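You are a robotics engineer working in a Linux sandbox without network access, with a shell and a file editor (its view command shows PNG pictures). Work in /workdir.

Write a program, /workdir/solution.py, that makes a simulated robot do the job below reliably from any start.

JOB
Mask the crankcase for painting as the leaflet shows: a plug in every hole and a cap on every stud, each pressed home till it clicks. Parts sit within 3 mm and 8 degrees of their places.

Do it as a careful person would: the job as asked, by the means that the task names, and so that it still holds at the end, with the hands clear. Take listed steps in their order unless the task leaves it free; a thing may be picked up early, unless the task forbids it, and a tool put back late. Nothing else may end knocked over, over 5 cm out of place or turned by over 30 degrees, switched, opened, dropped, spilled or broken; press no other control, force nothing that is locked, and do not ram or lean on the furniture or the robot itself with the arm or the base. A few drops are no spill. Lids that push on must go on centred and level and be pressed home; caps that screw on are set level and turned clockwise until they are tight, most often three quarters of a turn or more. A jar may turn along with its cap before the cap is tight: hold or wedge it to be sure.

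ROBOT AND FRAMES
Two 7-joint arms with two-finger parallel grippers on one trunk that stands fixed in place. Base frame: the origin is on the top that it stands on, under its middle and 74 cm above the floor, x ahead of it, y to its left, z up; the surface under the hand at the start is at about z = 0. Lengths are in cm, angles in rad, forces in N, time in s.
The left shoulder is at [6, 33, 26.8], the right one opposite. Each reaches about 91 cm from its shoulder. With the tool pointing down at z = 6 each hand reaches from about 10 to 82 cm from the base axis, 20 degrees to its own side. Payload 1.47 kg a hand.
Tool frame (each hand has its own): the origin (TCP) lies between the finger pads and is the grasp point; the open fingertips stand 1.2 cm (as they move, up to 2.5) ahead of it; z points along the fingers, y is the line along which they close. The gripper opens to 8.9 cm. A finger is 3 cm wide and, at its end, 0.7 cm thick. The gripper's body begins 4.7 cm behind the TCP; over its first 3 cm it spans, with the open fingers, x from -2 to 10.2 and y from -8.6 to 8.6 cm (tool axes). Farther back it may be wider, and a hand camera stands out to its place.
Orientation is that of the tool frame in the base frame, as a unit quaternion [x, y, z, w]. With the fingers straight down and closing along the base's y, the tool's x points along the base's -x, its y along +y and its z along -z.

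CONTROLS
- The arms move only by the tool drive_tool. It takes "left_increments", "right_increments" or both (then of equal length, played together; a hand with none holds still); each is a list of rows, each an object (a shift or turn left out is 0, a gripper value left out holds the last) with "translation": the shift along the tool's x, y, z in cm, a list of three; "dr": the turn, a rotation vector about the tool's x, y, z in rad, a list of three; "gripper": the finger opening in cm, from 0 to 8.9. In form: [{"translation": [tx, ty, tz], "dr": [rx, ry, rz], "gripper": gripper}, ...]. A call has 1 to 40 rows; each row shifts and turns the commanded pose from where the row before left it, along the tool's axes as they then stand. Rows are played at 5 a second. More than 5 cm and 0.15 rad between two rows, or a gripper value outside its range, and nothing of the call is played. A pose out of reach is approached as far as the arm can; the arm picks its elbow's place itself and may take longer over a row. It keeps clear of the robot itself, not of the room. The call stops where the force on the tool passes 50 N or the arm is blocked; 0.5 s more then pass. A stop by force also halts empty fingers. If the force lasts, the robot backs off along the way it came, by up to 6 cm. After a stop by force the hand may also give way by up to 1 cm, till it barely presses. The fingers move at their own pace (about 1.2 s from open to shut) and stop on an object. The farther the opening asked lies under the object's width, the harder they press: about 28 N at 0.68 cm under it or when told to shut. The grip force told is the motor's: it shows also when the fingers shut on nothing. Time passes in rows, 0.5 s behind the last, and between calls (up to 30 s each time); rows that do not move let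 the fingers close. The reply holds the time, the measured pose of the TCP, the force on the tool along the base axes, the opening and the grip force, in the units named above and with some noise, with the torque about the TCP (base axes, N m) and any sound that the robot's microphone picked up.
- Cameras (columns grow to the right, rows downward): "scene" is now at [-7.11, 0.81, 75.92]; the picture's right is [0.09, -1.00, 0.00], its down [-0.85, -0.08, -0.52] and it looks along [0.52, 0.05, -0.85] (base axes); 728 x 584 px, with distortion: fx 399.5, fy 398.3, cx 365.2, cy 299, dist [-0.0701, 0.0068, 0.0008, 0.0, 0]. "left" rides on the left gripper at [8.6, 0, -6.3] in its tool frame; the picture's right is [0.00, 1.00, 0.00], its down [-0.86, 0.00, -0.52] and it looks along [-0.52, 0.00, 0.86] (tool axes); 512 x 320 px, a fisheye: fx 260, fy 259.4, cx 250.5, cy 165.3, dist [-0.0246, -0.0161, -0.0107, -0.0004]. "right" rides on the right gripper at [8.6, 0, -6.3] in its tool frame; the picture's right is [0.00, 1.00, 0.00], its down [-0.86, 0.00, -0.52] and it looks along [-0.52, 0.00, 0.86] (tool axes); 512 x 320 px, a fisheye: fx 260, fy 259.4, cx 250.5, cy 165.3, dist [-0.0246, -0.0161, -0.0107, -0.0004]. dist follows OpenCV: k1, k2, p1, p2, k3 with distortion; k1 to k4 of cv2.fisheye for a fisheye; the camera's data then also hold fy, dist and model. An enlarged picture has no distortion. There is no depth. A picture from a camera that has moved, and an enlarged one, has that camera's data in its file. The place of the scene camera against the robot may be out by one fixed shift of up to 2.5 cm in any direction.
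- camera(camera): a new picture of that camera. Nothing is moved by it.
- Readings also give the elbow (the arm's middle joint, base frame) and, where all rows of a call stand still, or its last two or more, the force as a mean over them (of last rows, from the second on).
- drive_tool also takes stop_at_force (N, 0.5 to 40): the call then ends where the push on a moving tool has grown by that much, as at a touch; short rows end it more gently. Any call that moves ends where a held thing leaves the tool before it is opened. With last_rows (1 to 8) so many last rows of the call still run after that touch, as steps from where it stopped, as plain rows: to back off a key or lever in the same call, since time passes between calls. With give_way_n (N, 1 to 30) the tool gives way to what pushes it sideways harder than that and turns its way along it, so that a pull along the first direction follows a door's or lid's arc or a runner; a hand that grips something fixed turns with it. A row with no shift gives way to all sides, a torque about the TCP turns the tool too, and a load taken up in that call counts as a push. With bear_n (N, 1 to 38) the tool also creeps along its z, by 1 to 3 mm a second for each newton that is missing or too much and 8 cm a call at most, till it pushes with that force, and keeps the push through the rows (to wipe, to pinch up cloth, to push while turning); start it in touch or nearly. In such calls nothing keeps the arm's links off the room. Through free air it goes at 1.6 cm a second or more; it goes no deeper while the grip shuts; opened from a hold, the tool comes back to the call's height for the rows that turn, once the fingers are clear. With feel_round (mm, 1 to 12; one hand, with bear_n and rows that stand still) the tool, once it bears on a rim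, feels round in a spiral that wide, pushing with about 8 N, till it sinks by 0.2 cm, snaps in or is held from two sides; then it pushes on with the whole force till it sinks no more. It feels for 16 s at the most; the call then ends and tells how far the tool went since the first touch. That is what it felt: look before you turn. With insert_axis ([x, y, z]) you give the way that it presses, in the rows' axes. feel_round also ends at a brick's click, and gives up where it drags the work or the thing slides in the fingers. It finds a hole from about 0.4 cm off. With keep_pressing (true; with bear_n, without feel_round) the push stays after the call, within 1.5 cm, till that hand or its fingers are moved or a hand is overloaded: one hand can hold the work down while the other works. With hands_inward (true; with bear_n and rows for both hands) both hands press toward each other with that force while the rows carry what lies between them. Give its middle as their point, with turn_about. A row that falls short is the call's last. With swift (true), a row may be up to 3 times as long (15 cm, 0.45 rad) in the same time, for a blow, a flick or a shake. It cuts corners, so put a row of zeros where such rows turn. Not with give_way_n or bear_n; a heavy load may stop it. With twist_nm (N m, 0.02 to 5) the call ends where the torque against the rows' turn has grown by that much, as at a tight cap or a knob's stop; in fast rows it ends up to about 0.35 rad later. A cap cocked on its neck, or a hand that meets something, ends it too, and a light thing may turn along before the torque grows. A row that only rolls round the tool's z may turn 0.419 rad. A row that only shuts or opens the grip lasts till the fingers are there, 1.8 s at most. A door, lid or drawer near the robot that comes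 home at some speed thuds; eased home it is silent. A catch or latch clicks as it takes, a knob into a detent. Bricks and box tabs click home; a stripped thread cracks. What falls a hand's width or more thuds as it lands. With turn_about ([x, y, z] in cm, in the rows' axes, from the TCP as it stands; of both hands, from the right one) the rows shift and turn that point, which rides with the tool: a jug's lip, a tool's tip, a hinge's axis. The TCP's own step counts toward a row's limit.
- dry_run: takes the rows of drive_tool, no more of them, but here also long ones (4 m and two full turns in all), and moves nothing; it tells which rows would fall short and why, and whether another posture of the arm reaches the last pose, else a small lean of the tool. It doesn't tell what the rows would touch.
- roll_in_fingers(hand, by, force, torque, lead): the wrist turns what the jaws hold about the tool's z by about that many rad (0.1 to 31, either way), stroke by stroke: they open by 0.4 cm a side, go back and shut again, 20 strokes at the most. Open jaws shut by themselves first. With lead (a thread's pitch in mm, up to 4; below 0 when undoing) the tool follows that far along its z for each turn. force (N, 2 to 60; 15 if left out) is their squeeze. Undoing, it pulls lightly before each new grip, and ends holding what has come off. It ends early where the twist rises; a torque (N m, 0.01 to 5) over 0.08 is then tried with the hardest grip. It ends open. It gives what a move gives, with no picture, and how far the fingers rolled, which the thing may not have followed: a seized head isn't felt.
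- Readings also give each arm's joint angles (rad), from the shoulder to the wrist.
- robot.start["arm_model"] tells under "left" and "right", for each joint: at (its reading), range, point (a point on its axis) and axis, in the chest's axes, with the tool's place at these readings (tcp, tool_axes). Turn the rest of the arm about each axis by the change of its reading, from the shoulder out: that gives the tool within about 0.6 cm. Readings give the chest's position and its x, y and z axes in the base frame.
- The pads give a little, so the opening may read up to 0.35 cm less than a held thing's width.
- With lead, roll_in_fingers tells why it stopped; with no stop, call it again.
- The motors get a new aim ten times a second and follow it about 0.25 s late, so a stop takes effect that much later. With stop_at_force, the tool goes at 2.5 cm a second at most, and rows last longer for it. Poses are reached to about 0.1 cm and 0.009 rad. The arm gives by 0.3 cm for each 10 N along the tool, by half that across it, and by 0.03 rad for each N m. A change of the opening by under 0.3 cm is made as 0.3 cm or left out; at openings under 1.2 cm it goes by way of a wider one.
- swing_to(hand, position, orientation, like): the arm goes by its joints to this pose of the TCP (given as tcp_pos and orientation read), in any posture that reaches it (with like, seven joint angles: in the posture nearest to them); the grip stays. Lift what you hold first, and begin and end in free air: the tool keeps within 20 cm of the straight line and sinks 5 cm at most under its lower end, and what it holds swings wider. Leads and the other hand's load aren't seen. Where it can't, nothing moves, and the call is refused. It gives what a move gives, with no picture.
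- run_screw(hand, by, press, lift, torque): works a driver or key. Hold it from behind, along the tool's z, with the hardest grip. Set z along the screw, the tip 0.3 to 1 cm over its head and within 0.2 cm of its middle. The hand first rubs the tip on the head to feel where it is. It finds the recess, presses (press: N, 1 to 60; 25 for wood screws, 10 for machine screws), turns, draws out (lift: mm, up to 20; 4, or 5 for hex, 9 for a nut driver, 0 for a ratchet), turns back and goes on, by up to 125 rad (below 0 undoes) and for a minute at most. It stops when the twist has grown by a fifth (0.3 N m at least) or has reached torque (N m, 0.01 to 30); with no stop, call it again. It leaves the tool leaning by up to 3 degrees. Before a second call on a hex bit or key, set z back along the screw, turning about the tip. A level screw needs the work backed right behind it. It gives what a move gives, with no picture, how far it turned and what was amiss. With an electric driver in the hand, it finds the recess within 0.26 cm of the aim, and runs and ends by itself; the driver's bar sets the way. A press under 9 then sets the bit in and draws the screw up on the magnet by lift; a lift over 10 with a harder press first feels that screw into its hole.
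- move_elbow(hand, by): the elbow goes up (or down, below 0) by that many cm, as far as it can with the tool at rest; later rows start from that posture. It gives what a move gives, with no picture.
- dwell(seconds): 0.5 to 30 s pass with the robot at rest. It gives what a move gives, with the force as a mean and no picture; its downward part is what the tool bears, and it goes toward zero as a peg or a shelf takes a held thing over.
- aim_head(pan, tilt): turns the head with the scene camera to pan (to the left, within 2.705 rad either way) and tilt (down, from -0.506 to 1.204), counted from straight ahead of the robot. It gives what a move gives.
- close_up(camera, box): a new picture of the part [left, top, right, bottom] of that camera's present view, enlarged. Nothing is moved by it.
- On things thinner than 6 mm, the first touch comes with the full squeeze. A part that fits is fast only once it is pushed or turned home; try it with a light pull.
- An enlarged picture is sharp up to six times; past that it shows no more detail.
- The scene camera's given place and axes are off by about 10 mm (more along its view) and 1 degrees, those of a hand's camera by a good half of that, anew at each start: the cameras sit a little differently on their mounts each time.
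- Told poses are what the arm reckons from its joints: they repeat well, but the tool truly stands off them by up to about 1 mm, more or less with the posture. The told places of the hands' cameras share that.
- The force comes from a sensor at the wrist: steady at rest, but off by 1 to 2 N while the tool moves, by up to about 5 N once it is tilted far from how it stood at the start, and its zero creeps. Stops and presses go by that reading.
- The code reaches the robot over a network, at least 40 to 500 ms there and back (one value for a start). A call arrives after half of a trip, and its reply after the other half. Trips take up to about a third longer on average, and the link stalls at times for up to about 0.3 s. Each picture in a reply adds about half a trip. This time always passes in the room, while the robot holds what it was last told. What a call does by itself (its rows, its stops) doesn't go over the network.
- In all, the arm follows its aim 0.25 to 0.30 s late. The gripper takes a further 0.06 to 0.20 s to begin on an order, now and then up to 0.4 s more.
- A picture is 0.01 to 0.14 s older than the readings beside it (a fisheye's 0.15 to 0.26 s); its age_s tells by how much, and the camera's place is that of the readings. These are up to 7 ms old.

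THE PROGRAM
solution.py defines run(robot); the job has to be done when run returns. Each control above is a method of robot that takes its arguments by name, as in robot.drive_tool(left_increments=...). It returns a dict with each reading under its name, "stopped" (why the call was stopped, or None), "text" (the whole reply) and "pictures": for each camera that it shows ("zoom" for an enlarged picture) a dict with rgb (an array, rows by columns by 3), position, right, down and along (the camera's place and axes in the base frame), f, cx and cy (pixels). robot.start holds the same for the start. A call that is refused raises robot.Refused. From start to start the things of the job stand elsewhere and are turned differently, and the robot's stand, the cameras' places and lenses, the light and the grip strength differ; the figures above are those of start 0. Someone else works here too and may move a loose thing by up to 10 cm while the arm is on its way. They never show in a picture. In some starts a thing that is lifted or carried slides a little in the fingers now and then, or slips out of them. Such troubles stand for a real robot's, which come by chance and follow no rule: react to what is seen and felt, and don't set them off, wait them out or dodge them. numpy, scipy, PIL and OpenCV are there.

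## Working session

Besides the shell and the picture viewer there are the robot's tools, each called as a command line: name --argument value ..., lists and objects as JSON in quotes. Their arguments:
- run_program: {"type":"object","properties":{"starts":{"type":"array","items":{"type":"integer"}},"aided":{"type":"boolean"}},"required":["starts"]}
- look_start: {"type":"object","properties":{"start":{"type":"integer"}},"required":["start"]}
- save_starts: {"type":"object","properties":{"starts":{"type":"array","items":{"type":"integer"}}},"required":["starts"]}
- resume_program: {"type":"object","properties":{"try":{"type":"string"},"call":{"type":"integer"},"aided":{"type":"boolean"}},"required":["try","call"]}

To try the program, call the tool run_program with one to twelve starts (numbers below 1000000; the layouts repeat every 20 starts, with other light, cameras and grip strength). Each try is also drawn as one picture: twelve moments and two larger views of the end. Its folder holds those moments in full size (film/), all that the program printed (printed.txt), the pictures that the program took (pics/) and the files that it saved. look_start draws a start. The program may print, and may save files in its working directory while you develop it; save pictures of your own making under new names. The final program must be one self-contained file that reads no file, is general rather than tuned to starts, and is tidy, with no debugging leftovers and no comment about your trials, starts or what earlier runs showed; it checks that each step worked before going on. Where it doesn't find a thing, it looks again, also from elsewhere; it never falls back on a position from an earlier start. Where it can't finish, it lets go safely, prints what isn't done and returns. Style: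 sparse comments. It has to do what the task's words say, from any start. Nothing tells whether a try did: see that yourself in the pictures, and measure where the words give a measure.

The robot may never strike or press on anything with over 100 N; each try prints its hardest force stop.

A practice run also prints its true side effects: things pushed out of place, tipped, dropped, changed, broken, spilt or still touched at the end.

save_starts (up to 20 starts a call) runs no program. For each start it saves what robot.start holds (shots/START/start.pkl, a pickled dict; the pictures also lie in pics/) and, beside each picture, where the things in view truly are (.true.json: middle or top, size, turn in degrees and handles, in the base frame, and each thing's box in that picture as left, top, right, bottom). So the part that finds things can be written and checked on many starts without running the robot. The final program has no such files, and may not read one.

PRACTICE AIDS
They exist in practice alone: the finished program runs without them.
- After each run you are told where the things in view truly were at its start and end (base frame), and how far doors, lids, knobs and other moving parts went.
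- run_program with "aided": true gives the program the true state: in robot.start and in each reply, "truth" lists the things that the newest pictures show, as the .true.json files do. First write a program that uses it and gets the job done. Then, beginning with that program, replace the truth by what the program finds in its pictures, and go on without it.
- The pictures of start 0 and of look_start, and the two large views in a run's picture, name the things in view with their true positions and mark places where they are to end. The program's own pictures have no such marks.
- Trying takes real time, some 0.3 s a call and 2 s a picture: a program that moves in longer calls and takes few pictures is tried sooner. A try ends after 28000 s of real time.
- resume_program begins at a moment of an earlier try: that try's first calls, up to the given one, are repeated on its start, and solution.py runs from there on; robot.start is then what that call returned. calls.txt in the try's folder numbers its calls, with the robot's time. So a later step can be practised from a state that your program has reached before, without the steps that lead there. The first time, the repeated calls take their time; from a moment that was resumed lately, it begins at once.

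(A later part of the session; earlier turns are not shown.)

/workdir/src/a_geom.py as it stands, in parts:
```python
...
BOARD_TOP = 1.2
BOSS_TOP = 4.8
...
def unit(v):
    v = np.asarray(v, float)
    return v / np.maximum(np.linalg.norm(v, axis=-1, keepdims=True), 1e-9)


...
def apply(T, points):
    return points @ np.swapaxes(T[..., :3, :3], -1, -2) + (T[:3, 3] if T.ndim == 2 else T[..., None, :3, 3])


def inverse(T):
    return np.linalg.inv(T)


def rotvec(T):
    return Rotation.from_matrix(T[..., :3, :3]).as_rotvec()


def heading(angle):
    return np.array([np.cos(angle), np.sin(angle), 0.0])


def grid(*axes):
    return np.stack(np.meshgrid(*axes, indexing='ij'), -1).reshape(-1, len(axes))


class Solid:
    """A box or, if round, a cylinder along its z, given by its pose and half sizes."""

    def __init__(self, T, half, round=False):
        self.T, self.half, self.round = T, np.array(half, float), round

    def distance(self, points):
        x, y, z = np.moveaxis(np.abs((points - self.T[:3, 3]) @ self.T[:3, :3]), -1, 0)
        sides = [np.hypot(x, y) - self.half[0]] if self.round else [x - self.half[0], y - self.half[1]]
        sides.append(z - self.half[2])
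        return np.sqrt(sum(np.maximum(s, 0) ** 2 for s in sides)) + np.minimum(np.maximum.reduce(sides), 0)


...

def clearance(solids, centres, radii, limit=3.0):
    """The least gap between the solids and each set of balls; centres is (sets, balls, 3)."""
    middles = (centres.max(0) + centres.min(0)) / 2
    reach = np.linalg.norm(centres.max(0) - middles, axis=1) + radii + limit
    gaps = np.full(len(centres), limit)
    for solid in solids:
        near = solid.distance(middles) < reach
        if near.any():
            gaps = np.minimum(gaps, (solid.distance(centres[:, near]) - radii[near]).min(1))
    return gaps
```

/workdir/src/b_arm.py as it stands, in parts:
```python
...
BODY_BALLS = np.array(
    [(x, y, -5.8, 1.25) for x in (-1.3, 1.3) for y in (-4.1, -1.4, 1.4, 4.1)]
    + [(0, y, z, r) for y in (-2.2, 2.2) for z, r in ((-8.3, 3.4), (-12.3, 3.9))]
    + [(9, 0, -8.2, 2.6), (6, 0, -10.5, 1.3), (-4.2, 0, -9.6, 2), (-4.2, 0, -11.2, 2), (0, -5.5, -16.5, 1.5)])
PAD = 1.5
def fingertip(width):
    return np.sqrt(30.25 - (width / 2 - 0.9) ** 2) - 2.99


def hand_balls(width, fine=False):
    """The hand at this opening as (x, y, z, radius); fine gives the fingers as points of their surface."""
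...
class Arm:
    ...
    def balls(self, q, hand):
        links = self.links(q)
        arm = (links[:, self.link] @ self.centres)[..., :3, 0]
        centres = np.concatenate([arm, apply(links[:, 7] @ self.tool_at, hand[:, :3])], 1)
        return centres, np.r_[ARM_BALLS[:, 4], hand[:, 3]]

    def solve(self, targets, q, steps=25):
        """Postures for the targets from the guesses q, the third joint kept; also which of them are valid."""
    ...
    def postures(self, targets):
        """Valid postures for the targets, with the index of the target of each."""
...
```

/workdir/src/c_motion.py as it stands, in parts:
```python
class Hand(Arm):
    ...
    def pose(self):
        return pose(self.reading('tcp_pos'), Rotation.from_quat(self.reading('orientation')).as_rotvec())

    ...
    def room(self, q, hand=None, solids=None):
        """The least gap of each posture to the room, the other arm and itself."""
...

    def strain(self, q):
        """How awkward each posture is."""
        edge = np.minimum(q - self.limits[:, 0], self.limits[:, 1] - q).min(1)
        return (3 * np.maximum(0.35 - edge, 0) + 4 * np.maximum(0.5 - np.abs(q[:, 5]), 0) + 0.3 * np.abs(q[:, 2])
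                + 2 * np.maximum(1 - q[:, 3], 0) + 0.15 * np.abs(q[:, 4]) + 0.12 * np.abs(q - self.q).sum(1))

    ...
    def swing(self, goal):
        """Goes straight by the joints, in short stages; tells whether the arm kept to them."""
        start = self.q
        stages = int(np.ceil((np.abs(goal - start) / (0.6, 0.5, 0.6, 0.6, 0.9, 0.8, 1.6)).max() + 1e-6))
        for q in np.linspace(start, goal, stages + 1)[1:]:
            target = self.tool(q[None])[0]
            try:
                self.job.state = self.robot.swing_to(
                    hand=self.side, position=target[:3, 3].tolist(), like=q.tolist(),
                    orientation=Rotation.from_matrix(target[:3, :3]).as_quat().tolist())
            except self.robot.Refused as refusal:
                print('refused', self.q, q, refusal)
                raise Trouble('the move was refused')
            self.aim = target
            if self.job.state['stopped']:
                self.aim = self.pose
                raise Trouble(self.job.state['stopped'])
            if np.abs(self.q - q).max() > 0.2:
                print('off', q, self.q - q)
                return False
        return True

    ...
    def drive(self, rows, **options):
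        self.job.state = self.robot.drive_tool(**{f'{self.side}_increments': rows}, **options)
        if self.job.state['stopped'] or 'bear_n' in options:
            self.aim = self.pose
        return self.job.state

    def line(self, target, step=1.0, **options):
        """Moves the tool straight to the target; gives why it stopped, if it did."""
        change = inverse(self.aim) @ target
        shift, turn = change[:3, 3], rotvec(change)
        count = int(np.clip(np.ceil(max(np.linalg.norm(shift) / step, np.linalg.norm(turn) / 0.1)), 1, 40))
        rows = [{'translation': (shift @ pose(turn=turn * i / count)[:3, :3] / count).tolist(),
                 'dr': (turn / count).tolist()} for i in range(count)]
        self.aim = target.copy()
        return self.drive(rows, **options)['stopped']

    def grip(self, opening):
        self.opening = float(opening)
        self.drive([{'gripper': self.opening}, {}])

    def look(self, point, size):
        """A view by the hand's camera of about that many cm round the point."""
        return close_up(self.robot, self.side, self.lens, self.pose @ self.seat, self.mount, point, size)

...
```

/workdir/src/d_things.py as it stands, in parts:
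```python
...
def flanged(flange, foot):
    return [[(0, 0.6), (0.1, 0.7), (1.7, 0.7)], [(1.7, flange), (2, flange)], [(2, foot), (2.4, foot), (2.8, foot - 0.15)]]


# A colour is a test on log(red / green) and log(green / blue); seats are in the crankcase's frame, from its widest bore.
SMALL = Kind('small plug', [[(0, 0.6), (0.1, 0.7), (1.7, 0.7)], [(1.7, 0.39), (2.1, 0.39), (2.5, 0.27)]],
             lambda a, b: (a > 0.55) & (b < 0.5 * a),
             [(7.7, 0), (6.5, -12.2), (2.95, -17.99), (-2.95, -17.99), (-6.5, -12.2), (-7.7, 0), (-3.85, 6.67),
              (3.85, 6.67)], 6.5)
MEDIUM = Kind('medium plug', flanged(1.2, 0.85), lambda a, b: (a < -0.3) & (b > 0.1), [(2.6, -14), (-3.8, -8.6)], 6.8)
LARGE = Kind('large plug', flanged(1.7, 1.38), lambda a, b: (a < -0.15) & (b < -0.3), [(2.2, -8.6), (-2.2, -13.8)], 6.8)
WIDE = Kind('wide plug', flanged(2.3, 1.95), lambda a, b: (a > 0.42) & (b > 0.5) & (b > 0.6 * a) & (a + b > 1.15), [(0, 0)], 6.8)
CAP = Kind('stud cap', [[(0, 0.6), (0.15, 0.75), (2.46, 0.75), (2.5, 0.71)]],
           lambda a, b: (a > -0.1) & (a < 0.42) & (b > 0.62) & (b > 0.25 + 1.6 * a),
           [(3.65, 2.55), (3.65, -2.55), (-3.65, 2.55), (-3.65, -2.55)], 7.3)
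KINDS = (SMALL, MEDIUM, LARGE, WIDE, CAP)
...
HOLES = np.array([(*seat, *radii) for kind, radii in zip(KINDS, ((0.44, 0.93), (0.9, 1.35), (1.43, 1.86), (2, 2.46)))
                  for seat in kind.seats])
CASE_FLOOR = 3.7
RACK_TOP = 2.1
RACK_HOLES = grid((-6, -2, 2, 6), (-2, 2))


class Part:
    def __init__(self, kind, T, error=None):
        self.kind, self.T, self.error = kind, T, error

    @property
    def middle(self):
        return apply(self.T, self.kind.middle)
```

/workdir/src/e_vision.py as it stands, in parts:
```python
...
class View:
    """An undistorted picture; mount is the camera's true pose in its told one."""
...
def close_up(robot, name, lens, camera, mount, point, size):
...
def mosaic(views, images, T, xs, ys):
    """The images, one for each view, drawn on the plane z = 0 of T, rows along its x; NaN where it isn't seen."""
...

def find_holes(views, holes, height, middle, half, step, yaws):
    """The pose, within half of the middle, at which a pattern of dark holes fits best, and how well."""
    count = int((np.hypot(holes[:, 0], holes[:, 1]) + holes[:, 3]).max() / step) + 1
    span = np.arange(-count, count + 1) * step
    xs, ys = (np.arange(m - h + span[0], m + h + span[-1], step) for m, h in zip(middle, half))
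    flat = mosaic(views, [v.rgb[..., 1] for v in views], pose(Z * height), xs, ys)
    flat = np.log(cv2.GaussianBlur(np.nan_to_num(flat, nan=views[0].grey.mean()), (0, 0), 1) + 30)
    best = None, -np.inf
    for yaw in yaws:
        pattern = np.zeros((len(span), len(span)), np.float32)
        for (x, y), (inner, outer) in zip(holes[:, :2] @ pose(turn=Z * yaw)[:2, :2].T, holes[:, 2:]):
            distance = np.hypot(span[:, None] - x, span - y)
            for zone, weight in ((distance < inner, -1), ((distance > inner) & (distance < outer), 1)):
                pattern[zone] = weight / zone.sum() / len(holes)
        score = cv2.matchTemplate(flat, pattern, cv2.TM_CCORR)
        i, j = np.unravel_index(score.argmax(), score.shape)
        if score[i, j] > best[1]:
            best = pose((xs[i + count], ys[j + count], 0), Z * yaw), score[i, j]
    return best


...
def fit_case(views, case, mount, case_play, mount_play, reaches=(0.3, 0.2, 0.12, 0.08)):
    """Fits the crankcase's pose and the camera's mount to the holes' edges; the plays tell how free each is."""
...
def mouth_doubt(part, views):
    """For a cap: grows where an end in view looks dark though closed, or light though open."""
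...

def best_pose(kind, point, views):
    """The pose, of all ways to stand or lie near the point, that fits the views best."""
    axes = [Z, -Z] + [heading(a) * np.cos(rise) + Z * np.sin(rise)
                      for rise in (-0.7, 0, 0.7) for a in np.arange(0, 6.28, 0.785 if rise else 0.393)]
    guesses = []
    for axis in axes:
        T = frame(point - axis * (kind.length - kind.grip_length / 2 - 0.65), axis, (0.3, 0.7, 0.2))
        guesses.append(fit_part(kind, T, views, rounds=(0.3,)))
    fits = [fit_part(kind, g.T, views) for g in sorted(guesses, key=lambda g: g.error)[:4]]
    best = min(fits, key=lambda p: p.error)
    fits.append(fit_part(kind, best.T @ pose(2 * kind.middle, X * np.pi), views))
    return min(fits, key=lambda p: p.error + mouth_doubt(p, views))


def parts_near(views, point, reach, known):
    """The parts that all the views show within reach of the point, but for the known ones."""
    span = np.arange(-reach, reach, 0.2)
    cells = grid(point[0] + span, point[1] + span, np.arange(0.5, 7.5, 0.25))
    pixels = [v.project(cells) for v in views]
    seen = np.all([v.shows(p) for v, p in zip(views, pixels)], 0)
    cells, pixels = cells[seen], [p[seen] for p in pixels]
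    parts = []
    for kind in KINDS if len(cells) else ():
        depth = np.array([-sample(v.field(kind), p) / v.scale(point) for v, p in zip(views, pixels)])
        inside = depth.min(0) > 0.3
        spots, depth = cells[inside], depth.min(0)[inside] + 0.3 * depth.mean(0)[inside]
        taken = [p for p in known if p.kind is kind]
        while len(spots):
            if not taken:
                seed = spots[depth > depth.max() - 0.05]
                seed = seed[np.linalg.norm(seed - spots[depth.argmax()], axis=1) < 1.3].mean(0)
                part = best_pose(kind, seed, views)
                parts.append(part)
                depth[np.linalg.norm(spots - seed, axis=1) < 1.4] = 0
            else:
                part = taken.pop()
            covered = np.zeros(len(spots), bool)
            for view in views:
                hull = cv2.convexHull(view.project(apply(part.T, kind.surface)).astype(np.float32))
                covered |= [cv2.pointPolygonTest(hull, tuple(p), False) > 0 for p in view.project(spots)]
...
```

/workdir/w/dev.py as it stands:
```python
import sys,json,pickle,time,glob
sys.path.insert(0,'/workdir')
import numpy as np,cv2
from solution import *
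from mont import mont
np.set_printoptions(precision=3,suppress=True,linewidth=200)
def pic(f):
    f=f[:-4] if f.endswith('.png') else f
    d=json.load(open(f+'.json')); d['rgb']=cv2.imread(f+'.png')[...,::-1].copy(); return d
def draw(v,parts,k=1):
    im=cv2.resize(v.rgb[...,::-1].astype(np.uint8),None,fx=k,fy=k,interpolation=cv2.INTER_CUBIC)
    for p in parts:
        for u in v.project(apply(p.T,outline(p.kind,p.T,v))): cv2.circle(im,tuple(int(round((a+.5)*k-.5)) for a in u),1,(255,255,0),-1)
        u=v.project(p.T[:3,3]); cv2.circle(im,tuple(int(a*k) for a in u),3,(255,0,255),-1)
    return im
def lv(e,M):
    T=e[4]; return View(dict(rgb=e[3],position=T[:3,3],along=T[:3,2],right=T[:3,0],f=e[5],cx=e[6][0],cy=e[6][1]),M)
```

View /workdir/w/m.png

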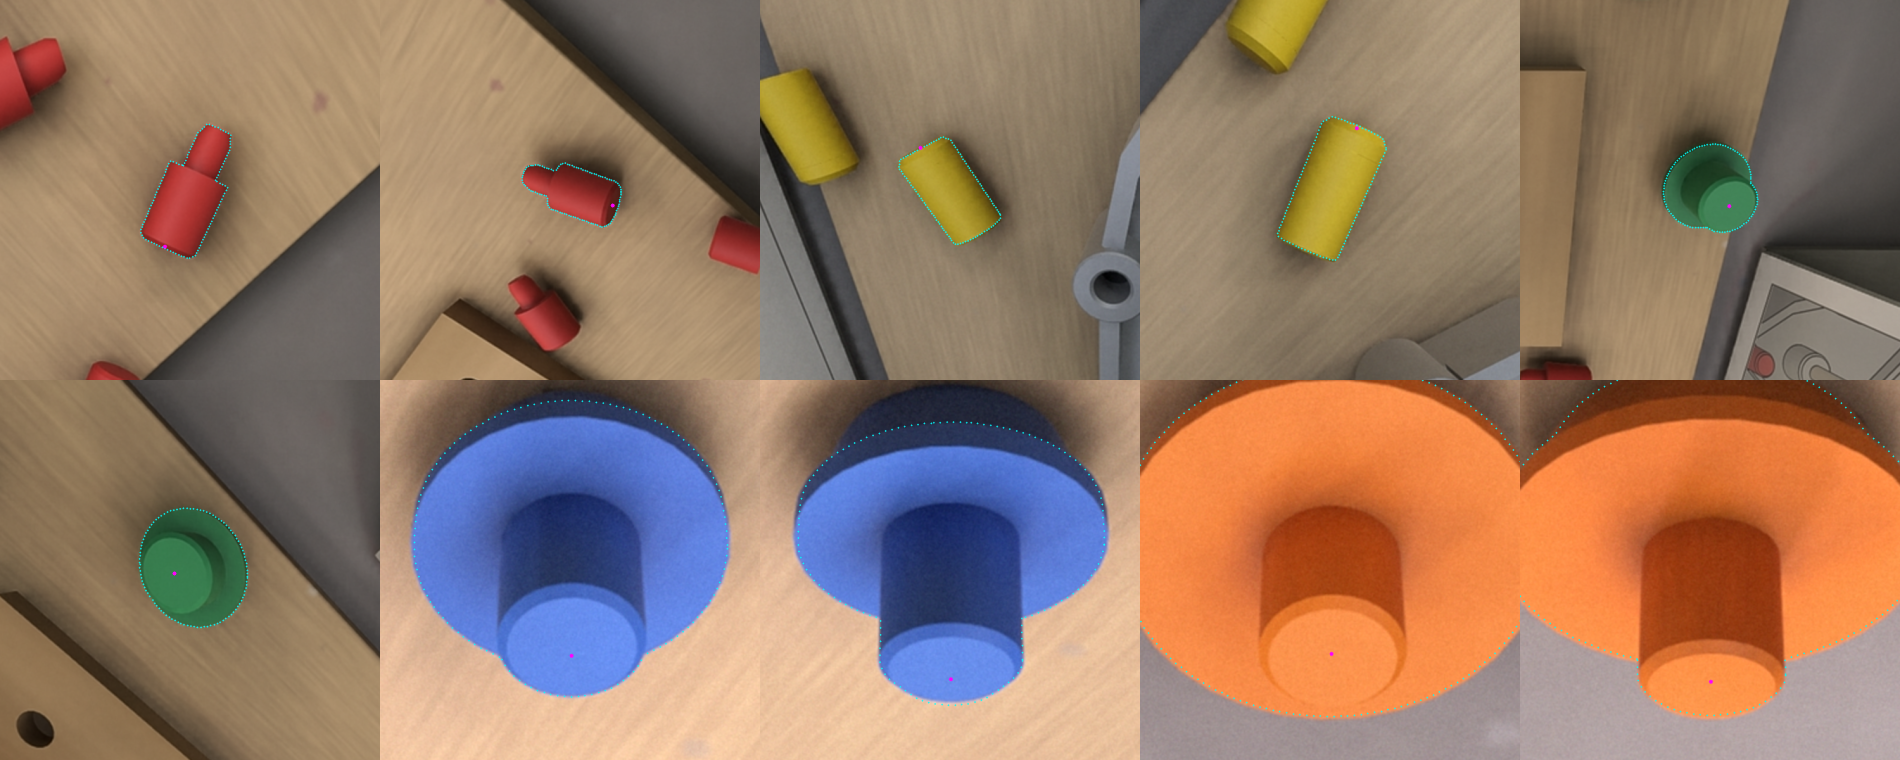

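```bash
cd /workdir/src; python3 - <<'E'
s=open('a_geom.py').read()
a=s.index("class Solid:"); b=s.index("def clearance(")
s=s[:a]+'''def beyond(a, b):
    """Distance from a region, given the signed distances from two bounds that cross."""
    return np.hypot(np.maximum(a, 0), np.maximum(b, 0)) + np.minimum(np.maximum(a, b), 0)


class Solid:
    """A prism from z0 to z1 in the frame T; plan gives the signed distance from its cross-section."""

    def __init__(self, T, plan, z0, z1):
        self.T, self.plan, self.z0, self.z1 = T, plan, z0, z1

    def distance(self, points):
        x, y, z = np.moveaxis((points - self.T[:3, 3]) @ self.T[:3, :3], -1, 0)
        return beyond(self.plan(x, y), np.maximum(self.z0 - z, z - self.z1))


def box(T, low, high):
    return Solid(T, lambda x, y: beyond(np.maximum(low[0] - x, x - high[0]), np.maximum(low[1] - y, y - high[1])),
                 low[2], high[2])


def cylinder(T, radius, z0, z1, bore=-1e3):
    return Solid(T, lambda x, y: np.maximum(np.hypot(x, y) - radius, bore - np.hypot(x, y)), z0, z1)


'''+s[b:]
s=s.replace('''def heading(angle):''','''def angle_between(a, b):
    return np.arccos(np.clip((unit(a) * unit(b)).sum(-1), -1, 1))


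def heading(angle):''')
open('a_geom.py','w').write(s)

s=open('d_things.py').read()
s=s.replace("[[(0, 0.6), (0.1, 0.7), (1.7, 0.7)], [(1.7, flange), (2, flange)], [(2, foot), (2.4, foot), (2.8, foot - 0.15)]]","[[(0, 0.65), (0.1, 0.75), (1.6, 0.75)], [(1.6, flange), (1.9, flange)],\n            [(1.9, foot), (2.53, foot), (2.8, foot - 0.12)]]")
s=s.replace("[[(0, 0.6), (0.1, 0.7), (1.7, 0.7)], [(1.7, 0.39), (2.1, 0.39), (2.5, 0.27)]]","[[(0, 0.6), (0.1, 0.7), (1.6, 0.7)], [(1.6, 0.39), (2.25, 0.39), (2.5, 0.28)]]")
s=s.replace("[[(0, 0.6), (0.15, 0.75), (2.46, 0.75), (2.5, 0.71)]]","[[(0, 0.61), (0.15, 0.75), (2.45, 0.75), (2.5, 0.71)]]")
s=s.replace("6.67)], 6.5)","6.67)], 6.4)").replace("], 6.8)","], 6.7)").replace("(a < -0.15) & (b < -0.3)","(a + b < -0.42) & (b < -0.2)")
s=s.replace("RACK_HOLES = grid((-6, -2, 2, 6), (-2, 2))\n","RACK_HOLES = grid((-6, -2, 2, 6), (-2, 2), [0.42], [1.0])\nSTUD_TOP = 6.8\n")
s=s.replace("class Part:",'''def case_outline(x, y):
    return np.hypot(x, y - np.clip(y, -12.2, 0)) - np.interp(y, (-12.2, 0), (6.5, 7.7))


def case_solids(T):
    solids = [Solid(T, lambda x, y: case_outline(x, y) - 0.1, 0, CASE_FLOOR),
              Solid(T, lambda x, y: np.abs(case_outline(x, y) + 0.2) - 0.35, 0, BOSS_TOP - 0.35),
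              box(T, (-7, -0.15, 0), (7, 0.15, CASE_FLOOR + 0.35)), box(T, (-0.15, -5.5, 0), (0.15, 7, CASE_FLOOR + 0.35))]
    solids += [cylinder(T @ pose((x, y, 0)), outer, 0, BOSS_TOP, inner) for x, y, inner, outer in HOLES]
    return solids + [cylinder(T @ pose((x, y, 0)), radius, 0, top)
                     for x, y in CAP.seats for radius, top in ((0.85, BOSS_TOP), (0.4, STUD_TOP))]


class Part:''')
s=s.replace('''        return apply(self.T, self.kind.middle)
''','''        return apply(self.T, self.kind.middle)

    @property
    def tilt(self):
        return angle_between(self.T[:3, 2], -Z)
''')
open('d_things.py','w').write(s)

s=open('e_vision.py').read()
s=s.replace("def best_pose(kind, point, views):","def best_pose(kind, point, views, gap):")
s=s.replace("key=lambda p: p.error + mouth_doubt(p, views))","key=lambda p: p.error + mouth_doubt(p, views) + 0.02 * np.clip(abs(gap(p)) - 0.15, 0, 1))")
s=s.replace("def parts_near(views, point, reach, known):","def parts_near(views, point, reach, known, gap):").replace("best_pose(kind, seed, views)","best_pose(kind, seed, views, gap)")
open('e_vision.py','w').write(s)

s=open('c_motion.py').read()
s=s.replace("self.job.state = self.robot.swing_to(\n                    hand=self.side, position=target[:3, 3].tolist(), like=q.tolist(),\n                    orientation=Rotation.from_matrix(target[:3, :3]).as_quat().tolist())","self.job.note(self.robot.swing_to(hand=self.side, position=target[:3, 3].tolist(), like=q.tolist(),\n                                                  orientation=Rotation.from_matrix(target[:3, :3]).as_quat().tolist()))")
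s=s.replace("self.job.state = self.robot.drive_tool(**{f'{self.side}_increments': rows}, **options)","self.job.note(self.robot.drive_tool(**{f'{self.side}_increments': rows}, **options))")
s=s.replace('''            if np.abs(self.q - q).max() > 0.2:
                print('off', q, self.q - q)
''','''            planned, real = self.balls(np.array([q, self.q]), self.load[:0])[0][:, self.link > 2]
            if np.abs(planned - real).max() > 3:
                print('off', q, self.q - q)
''')
a=s.index("    def line(self, target"); b=s.index("    def grip(")
s=s[:a]+'''    def line(self, target, step=1.5, slow=0.0, **options):
        """Moves the tool straight to the target, the last slow cm gently; gives why it stopped, if it did."""
        change = inverse(self.aim) @ target
        shift, turn = change[:3, 3], rotvec(change)
        length = np.linalg.norm(shift)
        share = max(1 - slow / max(length, 1e-6), 0) if slow else 1
        fast = int(np.ceil(share * max(length / step, np.linalg.norm(turn) / 0.1, 1e-6)))
        gentle = int(np.ceil((1 - share) * max(length, np.linalg.norm(turn) * 2) / 0.1))
        marks = np.r_[np.linspace(0, share, min(fast, 12) + 1), np.linspace(share, 1, min(gentle, 28) + 1)[1:]]
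        rows = [{'translation': (shift @ pose(turn=turn * a)[:3, :3] * (b - a)).tolist(), 'dr': (turn * (b - a)).tolist()}
                for a, b in zip(marks, marks[1:])]
        self.aim = target.copy()
        return self.drive(rows, **options)['stopped']

    def settle(self, target):
        """Goes to the target and takes out what the arm leaves short of it."""
        self.line(target, stop_at_force=8)
        for _ in range(3):
            error = target @ inverse(self.pose)
            if np.linalg.norm(self.pose[:2, 3] - target[:2, 3]) < 0.04 and np.linalg.norm(rotvec(error)) < 0.012:
                break
            self.line(error @ self.aim, stop_at_force=8)

'''+s[b:]
s=s.replace('''        return close_up(self.robot''','''        self.job.note(self.robot.dwell(seconds=0.5))
        return close_up(self.robot''')
s=s.replace(''' + 0.15 * np.abs(q[:, 4]) + 0.12 * np.abs(q - self.q).sum(1))''',''' + 0.15 * np.abs(q[:, 4]) + travel * np.abs(q - self.q).sum(1))''').replace("def strain(self, q):","def strain(self, q, travel=0.12):")
open('c_motion.py','w').write(s)
E
cat > f_grasp.py <<'E'
class Grasps:
    """The ways to hold a kind of part: its pose in the tool frame, the width held and a cost for a poor hold."""

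    def __init__(self, kind):
        angles = np.radians(np.r_[-180:-60:15, -60:60:7.5, 60:180:15])
        rows = []
        for number, piece in enumerate(kind.pieces if kind is not SMALL else kind.pieces[:1]):
            (low, _), (high, radius) = piece.min(0), piece.max(0)
            tip = fingertip(2 * radius)
            axis = np.linspace(low + 0.1, high, 30)[:, None] * Z
            spots = (0.35, 0.75, 1.25)[:2 + (kind is CAP)] if number == 0 else [(low + high) / 2]
            for angle, x, depth, at in grid(angles, (-1.2, -1.05, -0.9, -0.5, 0, 0.5, 0.9, 1.2), (0.25, 0.4, 0.55, 0.8), spots):
                G = pose((x, 0, tip - depth), Y * angle) @ pose(-Z * at)
                line = apply(G, axis)
                inside = np.minimum(PAD - np.abs(line[:, 0]), tip - line[:, 2])
                contact = (inside > 0.05).mean() * (high - low - 0.1)
                cost = 1.5 * max(1.2 - contact, 0) + 4 * max(0.5 - inside.max(), 0) + 0.1 * abs(x) + 2 * (number > 0)
                rows.append((G, 2 * radius, cost, number == 0 and abs(angle) < 0.85))
        for turn, x, depth in grid((-np.pi / 2, np.pi / 2), (-1.2, -0.7, 0, 0.7, 1.2), (0.3, 0.5)):
            G = pose((x, 0, fingertip(kind.length) - depth), X * turn) @ pose(-kind.middle)
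            rows.append((G, kind.length, 2.5 + 0.3 * abs(x) - depth, False))
        G, width, cost, seats = (np.array(column) for column in zip(*rows))

        # The fingers must miss the part's wider pieces and, where it is to be seated, the boss under it.
        gap, boss = np.zeros(len(G)), np.zeros(len(G))
        under = kind.seat_height - BOSS_TOP
        for w in np.unique(width):
            same, hand = width == w, hand_balls(w + 0.1, True)
            points = apply(inverse(G[same]), hand[:, :3])
            wider = [s for s, p in zip(kind.solids(np.eye(4)), kind.pieces) if p[:, 1].max() > w / 2 + 0.01]
            gap[same] = clearance(wider if w != kind.length else [], points, hand[:, 3])
            boss[same] = clearance([cylinder(np.eye(4), 1, under, 9), cylinder(np.eye(4), 50, under + 0.8, 9)], points, hand[:, 3])
        keep = gap > 0.05
        self.G, self.width, self.seats = G[keep], width[keep], (seats & (boss > 0.12))[keep]
        self.cost = (cost + 3 * np.maximum(0.25 - gap, 0))[keep]


class Option:
    """A way for a hand to be at a part: the tool's pose there and above it, and the posture above it."""

    def __init__(self, cost, grasp, place, tool, hover, q, opening):
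        self.cost, self.grasp, self.place, self.tool = cost, grasp, place, tool
        self.hover, self.q, self.opening = hover, q, opening


def backed_off(tools, distance):
    """The poses moved as nearly upwards as keeps the part between the fingers."""
    y = tools[..., :3, 1]
    moved = tools.copy()
    moved[..., :3, 3] += distance * unit(Z - y * y[..., 2:])
    return moved


def raised(T, height):
    return pose(Z * height) @ T


def hand_gap(solids, tools, width):
    hand = hand_balls(width, True)
    return clearance(solids, apply(tools, hand[:, :3]), hand[:, 3], 0.6)


def options(hand, G, widths, costs, places, place_costs, solids, rise, travel=0.12, count=36):
    """Ways, the best first, to have a part at one of the places in one of the grasps G."""
    rolls = np.array([pose(turn=Z * a) for a in np.arange(24) * np.pi / 12])
    place, roll, grasp = grid(range(len(places)), range(len(rolls)), range(len(G))).T
    tools = (places[:, None, None] @ rolls[:, None] @ inverse(G)).reshape(-1, 4, 4)
    tilt = np.arccos(np.clip(-tools[:, 2, 2], -1, 1))
    cost = costs[grasp] + place_costs[place] + 0.8 * tilt ** 2 + 2.5 * np.abs(tools[:, 2, 1])
    live = np.flatnonzero((tilt < 1.07) & (np.abs(tools[:, 2, 1]) < 0.65))
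    for width in np.unique(widths) if len(live) else ():
        same = live[widths[grasp[live]] == width]
        corners = grid((-1.55, 1.55), (-width / 2 - 0.7, width / 2 + 0.7), [fingertip(width)])
        if len(same):
            cost[same[clearance(solids, apply(tools[same], corners), np.zeros(4), 0.2) < 0.09]] = np.inf
    live = live[np.argsort(cost[live])][:np.isfinite(cost[live]).sum()]

    opening, best = np.zeros(len(tools)), {}
    for chunk in np.split(live, np.arange(400, len(live), 400))[:25]:
        for width in np.unique(widths[grasp[chunk]]):
            same = chunk[widths[grasp[chunk]] == width]
            for way in (0, 0.6, 1.5):
                if len(same):
                    same = same[hand_gap(solids, backed_off(tools[same], way), width + 0.5 * (way > 0)) > 0.09]
            if not len(same):
                continue
            wide = np.array([np.minimum(hand_gap(solids, raised(tools[same], 0.35), width + extra) - 0.35,
                                        4 * (hand_gap(solids, tools[same], width + extra) - 0.08)) for extra in (1.2, 0.8, 0.5)])
            losses = 6 * np.maximum(-wide, 0) + np.array([0, 0.3, 0.9])[:, None]
            opening[same], cost[same] = width + np.array([1.2, 0.8, 0.5])[losses.argmin(0)], cost[same] + losses.min(0)
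            for i in same[wide.max(0) > -0.28]:
                key = place[i], *(tools[i, :3, :3] * 20).round().ravel()
                best[key] = min(best.get(key, i), i, key=lambda i: cost[i])
        if len(best) >= count:
            break
    chosen = np.array(sorted(best.values(), key=lambda i: cost[i]), int)

    found = []
    for batch in np.split(chosen, np.arange(count, len(chosen), count))[:4] if len(chosen) else ():
        hovers = raised(backed_off(tools[batch], 2), rise - 2)
        q, index = hand.postures(hovers)
        if len(q):
            low, valid = hand.solve(tools[batch[index]], q)
            gaps = np.minimum(hand.room(q, hand_balls(3)), hand.room(low, BODY_BALLS) + 0.5)
            total = (cost[batch[index]] + hand.strain(q, travel) / 2 + hand.strain(low, travel) / 2
                     + 0.6 * np.maximum(2.5 - gaps, 0) + np.abs(low - q).max(1))
            for i in np.flatnonzero(valid & (gaps > 1.1) & (np.abs(low - q).max(1) < 0.7)):
                n = batch[index[i]]
                found.append(Option(total[i], grasp[n], place[n], tools[n], hovers[index[i]], q[i], opening[n]))
        if len(found) > 8:
            break
    return sorted(found, key=lambda o: o.cost)


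E
cat > g_station.py <<'E'
def find_board(views, case):
    """The wooden board under the crankcase: its pose, with x away from the robot, and its half sizes."""
    step = 0.15
    xs, ys = np.arange(6, case[0, 3] + 35, step), np.arange(-65, 55, step) + case[1, 3]
    warmth = mosaic(views, [v.ratios[0] + v.ratios[1] for v in views], pose(Z * BOARD_TOP), xs, ys)
    away = case_outline(*apply(inverse(case), grid(xs, ys, [0])).T[:2]).reshape(warmth.shape)
    wood, metal = np.nanmedian(warmth[(away > 3) & (away < 7)]), np.nanmedian(warmth[away < -1])
    mask = ((warmth > 0.55 * wood + 0.45 * metal) & (warmth < wood + 0.45) | (away < 3)).astype(np.uint8)
    mask = cv2.morphologyEx(mask, cv2.MORPH_OPEN, cv2.getStructuringElement(cv2.MORPH_ELLIPSE, (21, 21)))
    contour = max(cv2.findContours(mask, cv2.RETR_EXTERNAL, cv2.CHAIN_APPROX_NONE)[0], key=cv2.contourArea)[:, 0]
    edge = np.c_[xs[contour[:, 1]], ys[contour[:, 0]], np.zeros(len(contour))]
    yaw = (np.radians(cv2.minAreaRect(edge[:, :2].astype(np.float32))[2]) + np.pi / 4) % (np.pi / 2) - np.pi / 4
    local = apply(pose(turn=-Z * yaw), edge)[:, :2]
    low, high = (np.array([np.median(c[np.abs(c - end(c)) < 0.6]) for c in local.T]) for end in (np.min, np.max))
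    return pose(turn=Z * yaw) @ pose((*(low + high) / 2, 0)), (high - low + step) / 2


def find_rack(views, case, board, half):
    def over_case(x, y):
        return case_outline(*apply(inverse(case), grid(x, y, [0])).T[:2]).reshape(len(x), len(y)) < 2.5

    T, score = find_holes(views, RACK_HOLES, RACK_TOP, board[:2, 3], half, 0.2, np.arange(0, np.pi, 0.06), over_case)
    T, score = find_holes(views, RACK_HOLES, RACK_TOP, T[:2, 3], (1, 1), 0.08, rotvec(T)[2] + np.arange(-4, 5) * 0.01)
    print('rack', T[:2, 3], rotvec(T), score)
    return [box(T, (-8.15, -4.15, 0), (8.15, 4.15, RACK_TOP))] if score > 0.15 else []


def find_leaflet(views, board, half):
    """The leaflet, which leans back behind the board."""
    greys = [v.grey for v in views]
    xs, ys = half[0] + np.arange(0.5, 9, 0.1), np.arange(-half[1] - 8, half[1] + 8, 0.15)
    rise = np.gradient(gaussian_filter(np.nanmean(np.log(mosaic(views, greys, board, xs, ys) + 10), 1), 1.5))
    foot = xs[np.argmax(rise > 0.6 * rise.max())]
    T = board @ pose((foot - 0.2, 0, 0), Y * -np.pi / 3)
    flat = np.log(mosaic(views, greys, T, np.arange(1, 7, 0.2), ys) + 10)
    lines = np.nan_to_num(np.median(np.abs(np.gradient(flat, axis=1)), 0))
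    sides = ys[lines > 0.3 * lines.max()]
    print('leaflet', foot - half[0], T[:2, 3], sides.min() + board[1, 3], sides.max() + board[1, 3])
    return box(T, (0, sides.min() - 0.3, -8), (31, sides.max() + 0.3, 0)), sides.min(), sides.max()


E
python3 - <<'E'
s=open('e_vision.py').read()
s=s.replace("def find_holes(views, holes, height, middle, half, step, yaws):","def find_holes(views, holes, height, middle, half, step, yaws, hidden=None):")
s=s.replace("    flat = np.log(cv2.GaussianBlur(np.nan_to_num(flat, nan=views","    if hidden:\n        flat[hidden(xs, ys)] = np.nan\n    flat = np.log(cv2.GaussianBlur(np.nan_to_num(flat, nan=views")
open('e_vision.py','w').write(s)
E
./mk.sh a_geom.py b_arm.py c_motion.py d_things.py e_vision.py f_grasp.py g_station.py x_base.py; cd ../w; cat > t6.py <<'E'
from dev import *
I=np.eye(4)
for run,c in (('012_start18',(32.5,3.55)),('012_start6',(37.5,3.55))):
    fs=sorted(glob.glob(f'../runs/{run}/pics/*zoom.png'))[1:5]; vs=[View(pic(f),I) for f in fs]; t=time.time()
    C=pose((*c,0)); z=vs[3]
    T,s,h=max(((*find_holes([z],HOLES,h,c,(5,5),.15,[0]),h) for h in 4.8+np.arange(-5,5.1,.5)),key=lambda a:a[1])
    M0=inverse(z.told)@pose(C[:3,3]-T[:3,3]-Z*(h-4.8))@z.told
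    _,M,e=fit_case([z],C,M0,np.zeros(6),[1]*3+[.017]*3); print(s,h,M[:3,3],rotvec(M),e,time.time()-t)
    vs=[View(pic(f),M) for f in fs[:3]]
    B,half=find_board(vs,C); print(B[:2,3]-c-half,B[:2,3]-c+half,rotvec(B),time.time()-t)
    find_rack(vs,C,B,half); find_leaflet(vs,B,half); print(time.time()-t)
for k in KINDS:
    t=time.time(); g=Grasps(k); print(k.name,len(g.G),g.seats.sum(),time.time()-t)
E
python3 t6.py
```

```text
0.78753144 6.3 [0.538 1.509 1.728] [0.007 0.003 0.003] 0.016863023119072104 0.5013151168823242
[-17.425 -41.675] [15.125 30.475] [0. 0. 0.] 0.7187998294830322
rack [34.115 20.515] [ 0.    0.   -0.01] 0.6847359
leaflet 1.6999999999999993 [49.125 -2.05 ] -23.174999999999336 19.27500000000026
0.9075956344604492
0.721758 6.8 [0.82  1.049 1.486] [-0.011  0.013 -0.012] 0.016334326623830865 0.513002872467041
[-17.325 -41.525] [15.075 30.475] [0. 0. 0.] 0.7189998626708984
rack [39.135 20.465] [ 0.    0.   -0.01] 0.7966471
leaflet 3.0 [55.375 -1.975] -23.474999999999326 18.97500000000028
0.9105536937713623
small plug 2068 532 0.17548751831054688
medium plug 1861 547 0.3891184329986572
large plug 1753 470 0.33591222763061523
wide plug 1699 434 0.3651852607727051
stud cap 3092 1167 0.2389984130859375
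```

```bash
cd /workdir; ls; ls src w runs; wc -l src/*.py; cat src/mk.sh
```

```text
pics
runs
shots
solution.py
src
start0
w
runs:
002_start1
003_start1
004_start1
005_start1
006_start9
007_start3
008_start15
009_start15
010_start15
011_start15
012_start18
012_start6

src:
a_geom.py
b_arm.py
c_motion.py
d_things.py
e_vision.py
f_grasp.py
g_station.py
mk.sh
x1.py
x2.py
x3.py
x_base.py

w:
ba.py
ba0.pkl
ba1.pkl
ba2.pkl
ba2.py
cam.py
carve.pkl
carve.py
col.py
dev.py
fits.pkl
grid0.png
grid1.png
grip.py
kin.py
m.png
m2.png
mont.py
ovl.py
room.pkl
room.py
s9cam.pkl
t1.py
t2.py
t3.py
t4.py
t5.py
t6.py
   98 src/a_geom.py
  104 src/b_arm.py
  170 src/c_motion.py
   70 src/d_things.py
  243 src/e_vision.py
  114 src/f_grasp.py
   41 src/g_station.py
   21 src/x1.py
   10 src/x2.py
   38 src/x3.py
   26 src/x_base.py
  935 total
#!/bin/bash
cd /workdir/src; cat "$@" > ../solution.py
```

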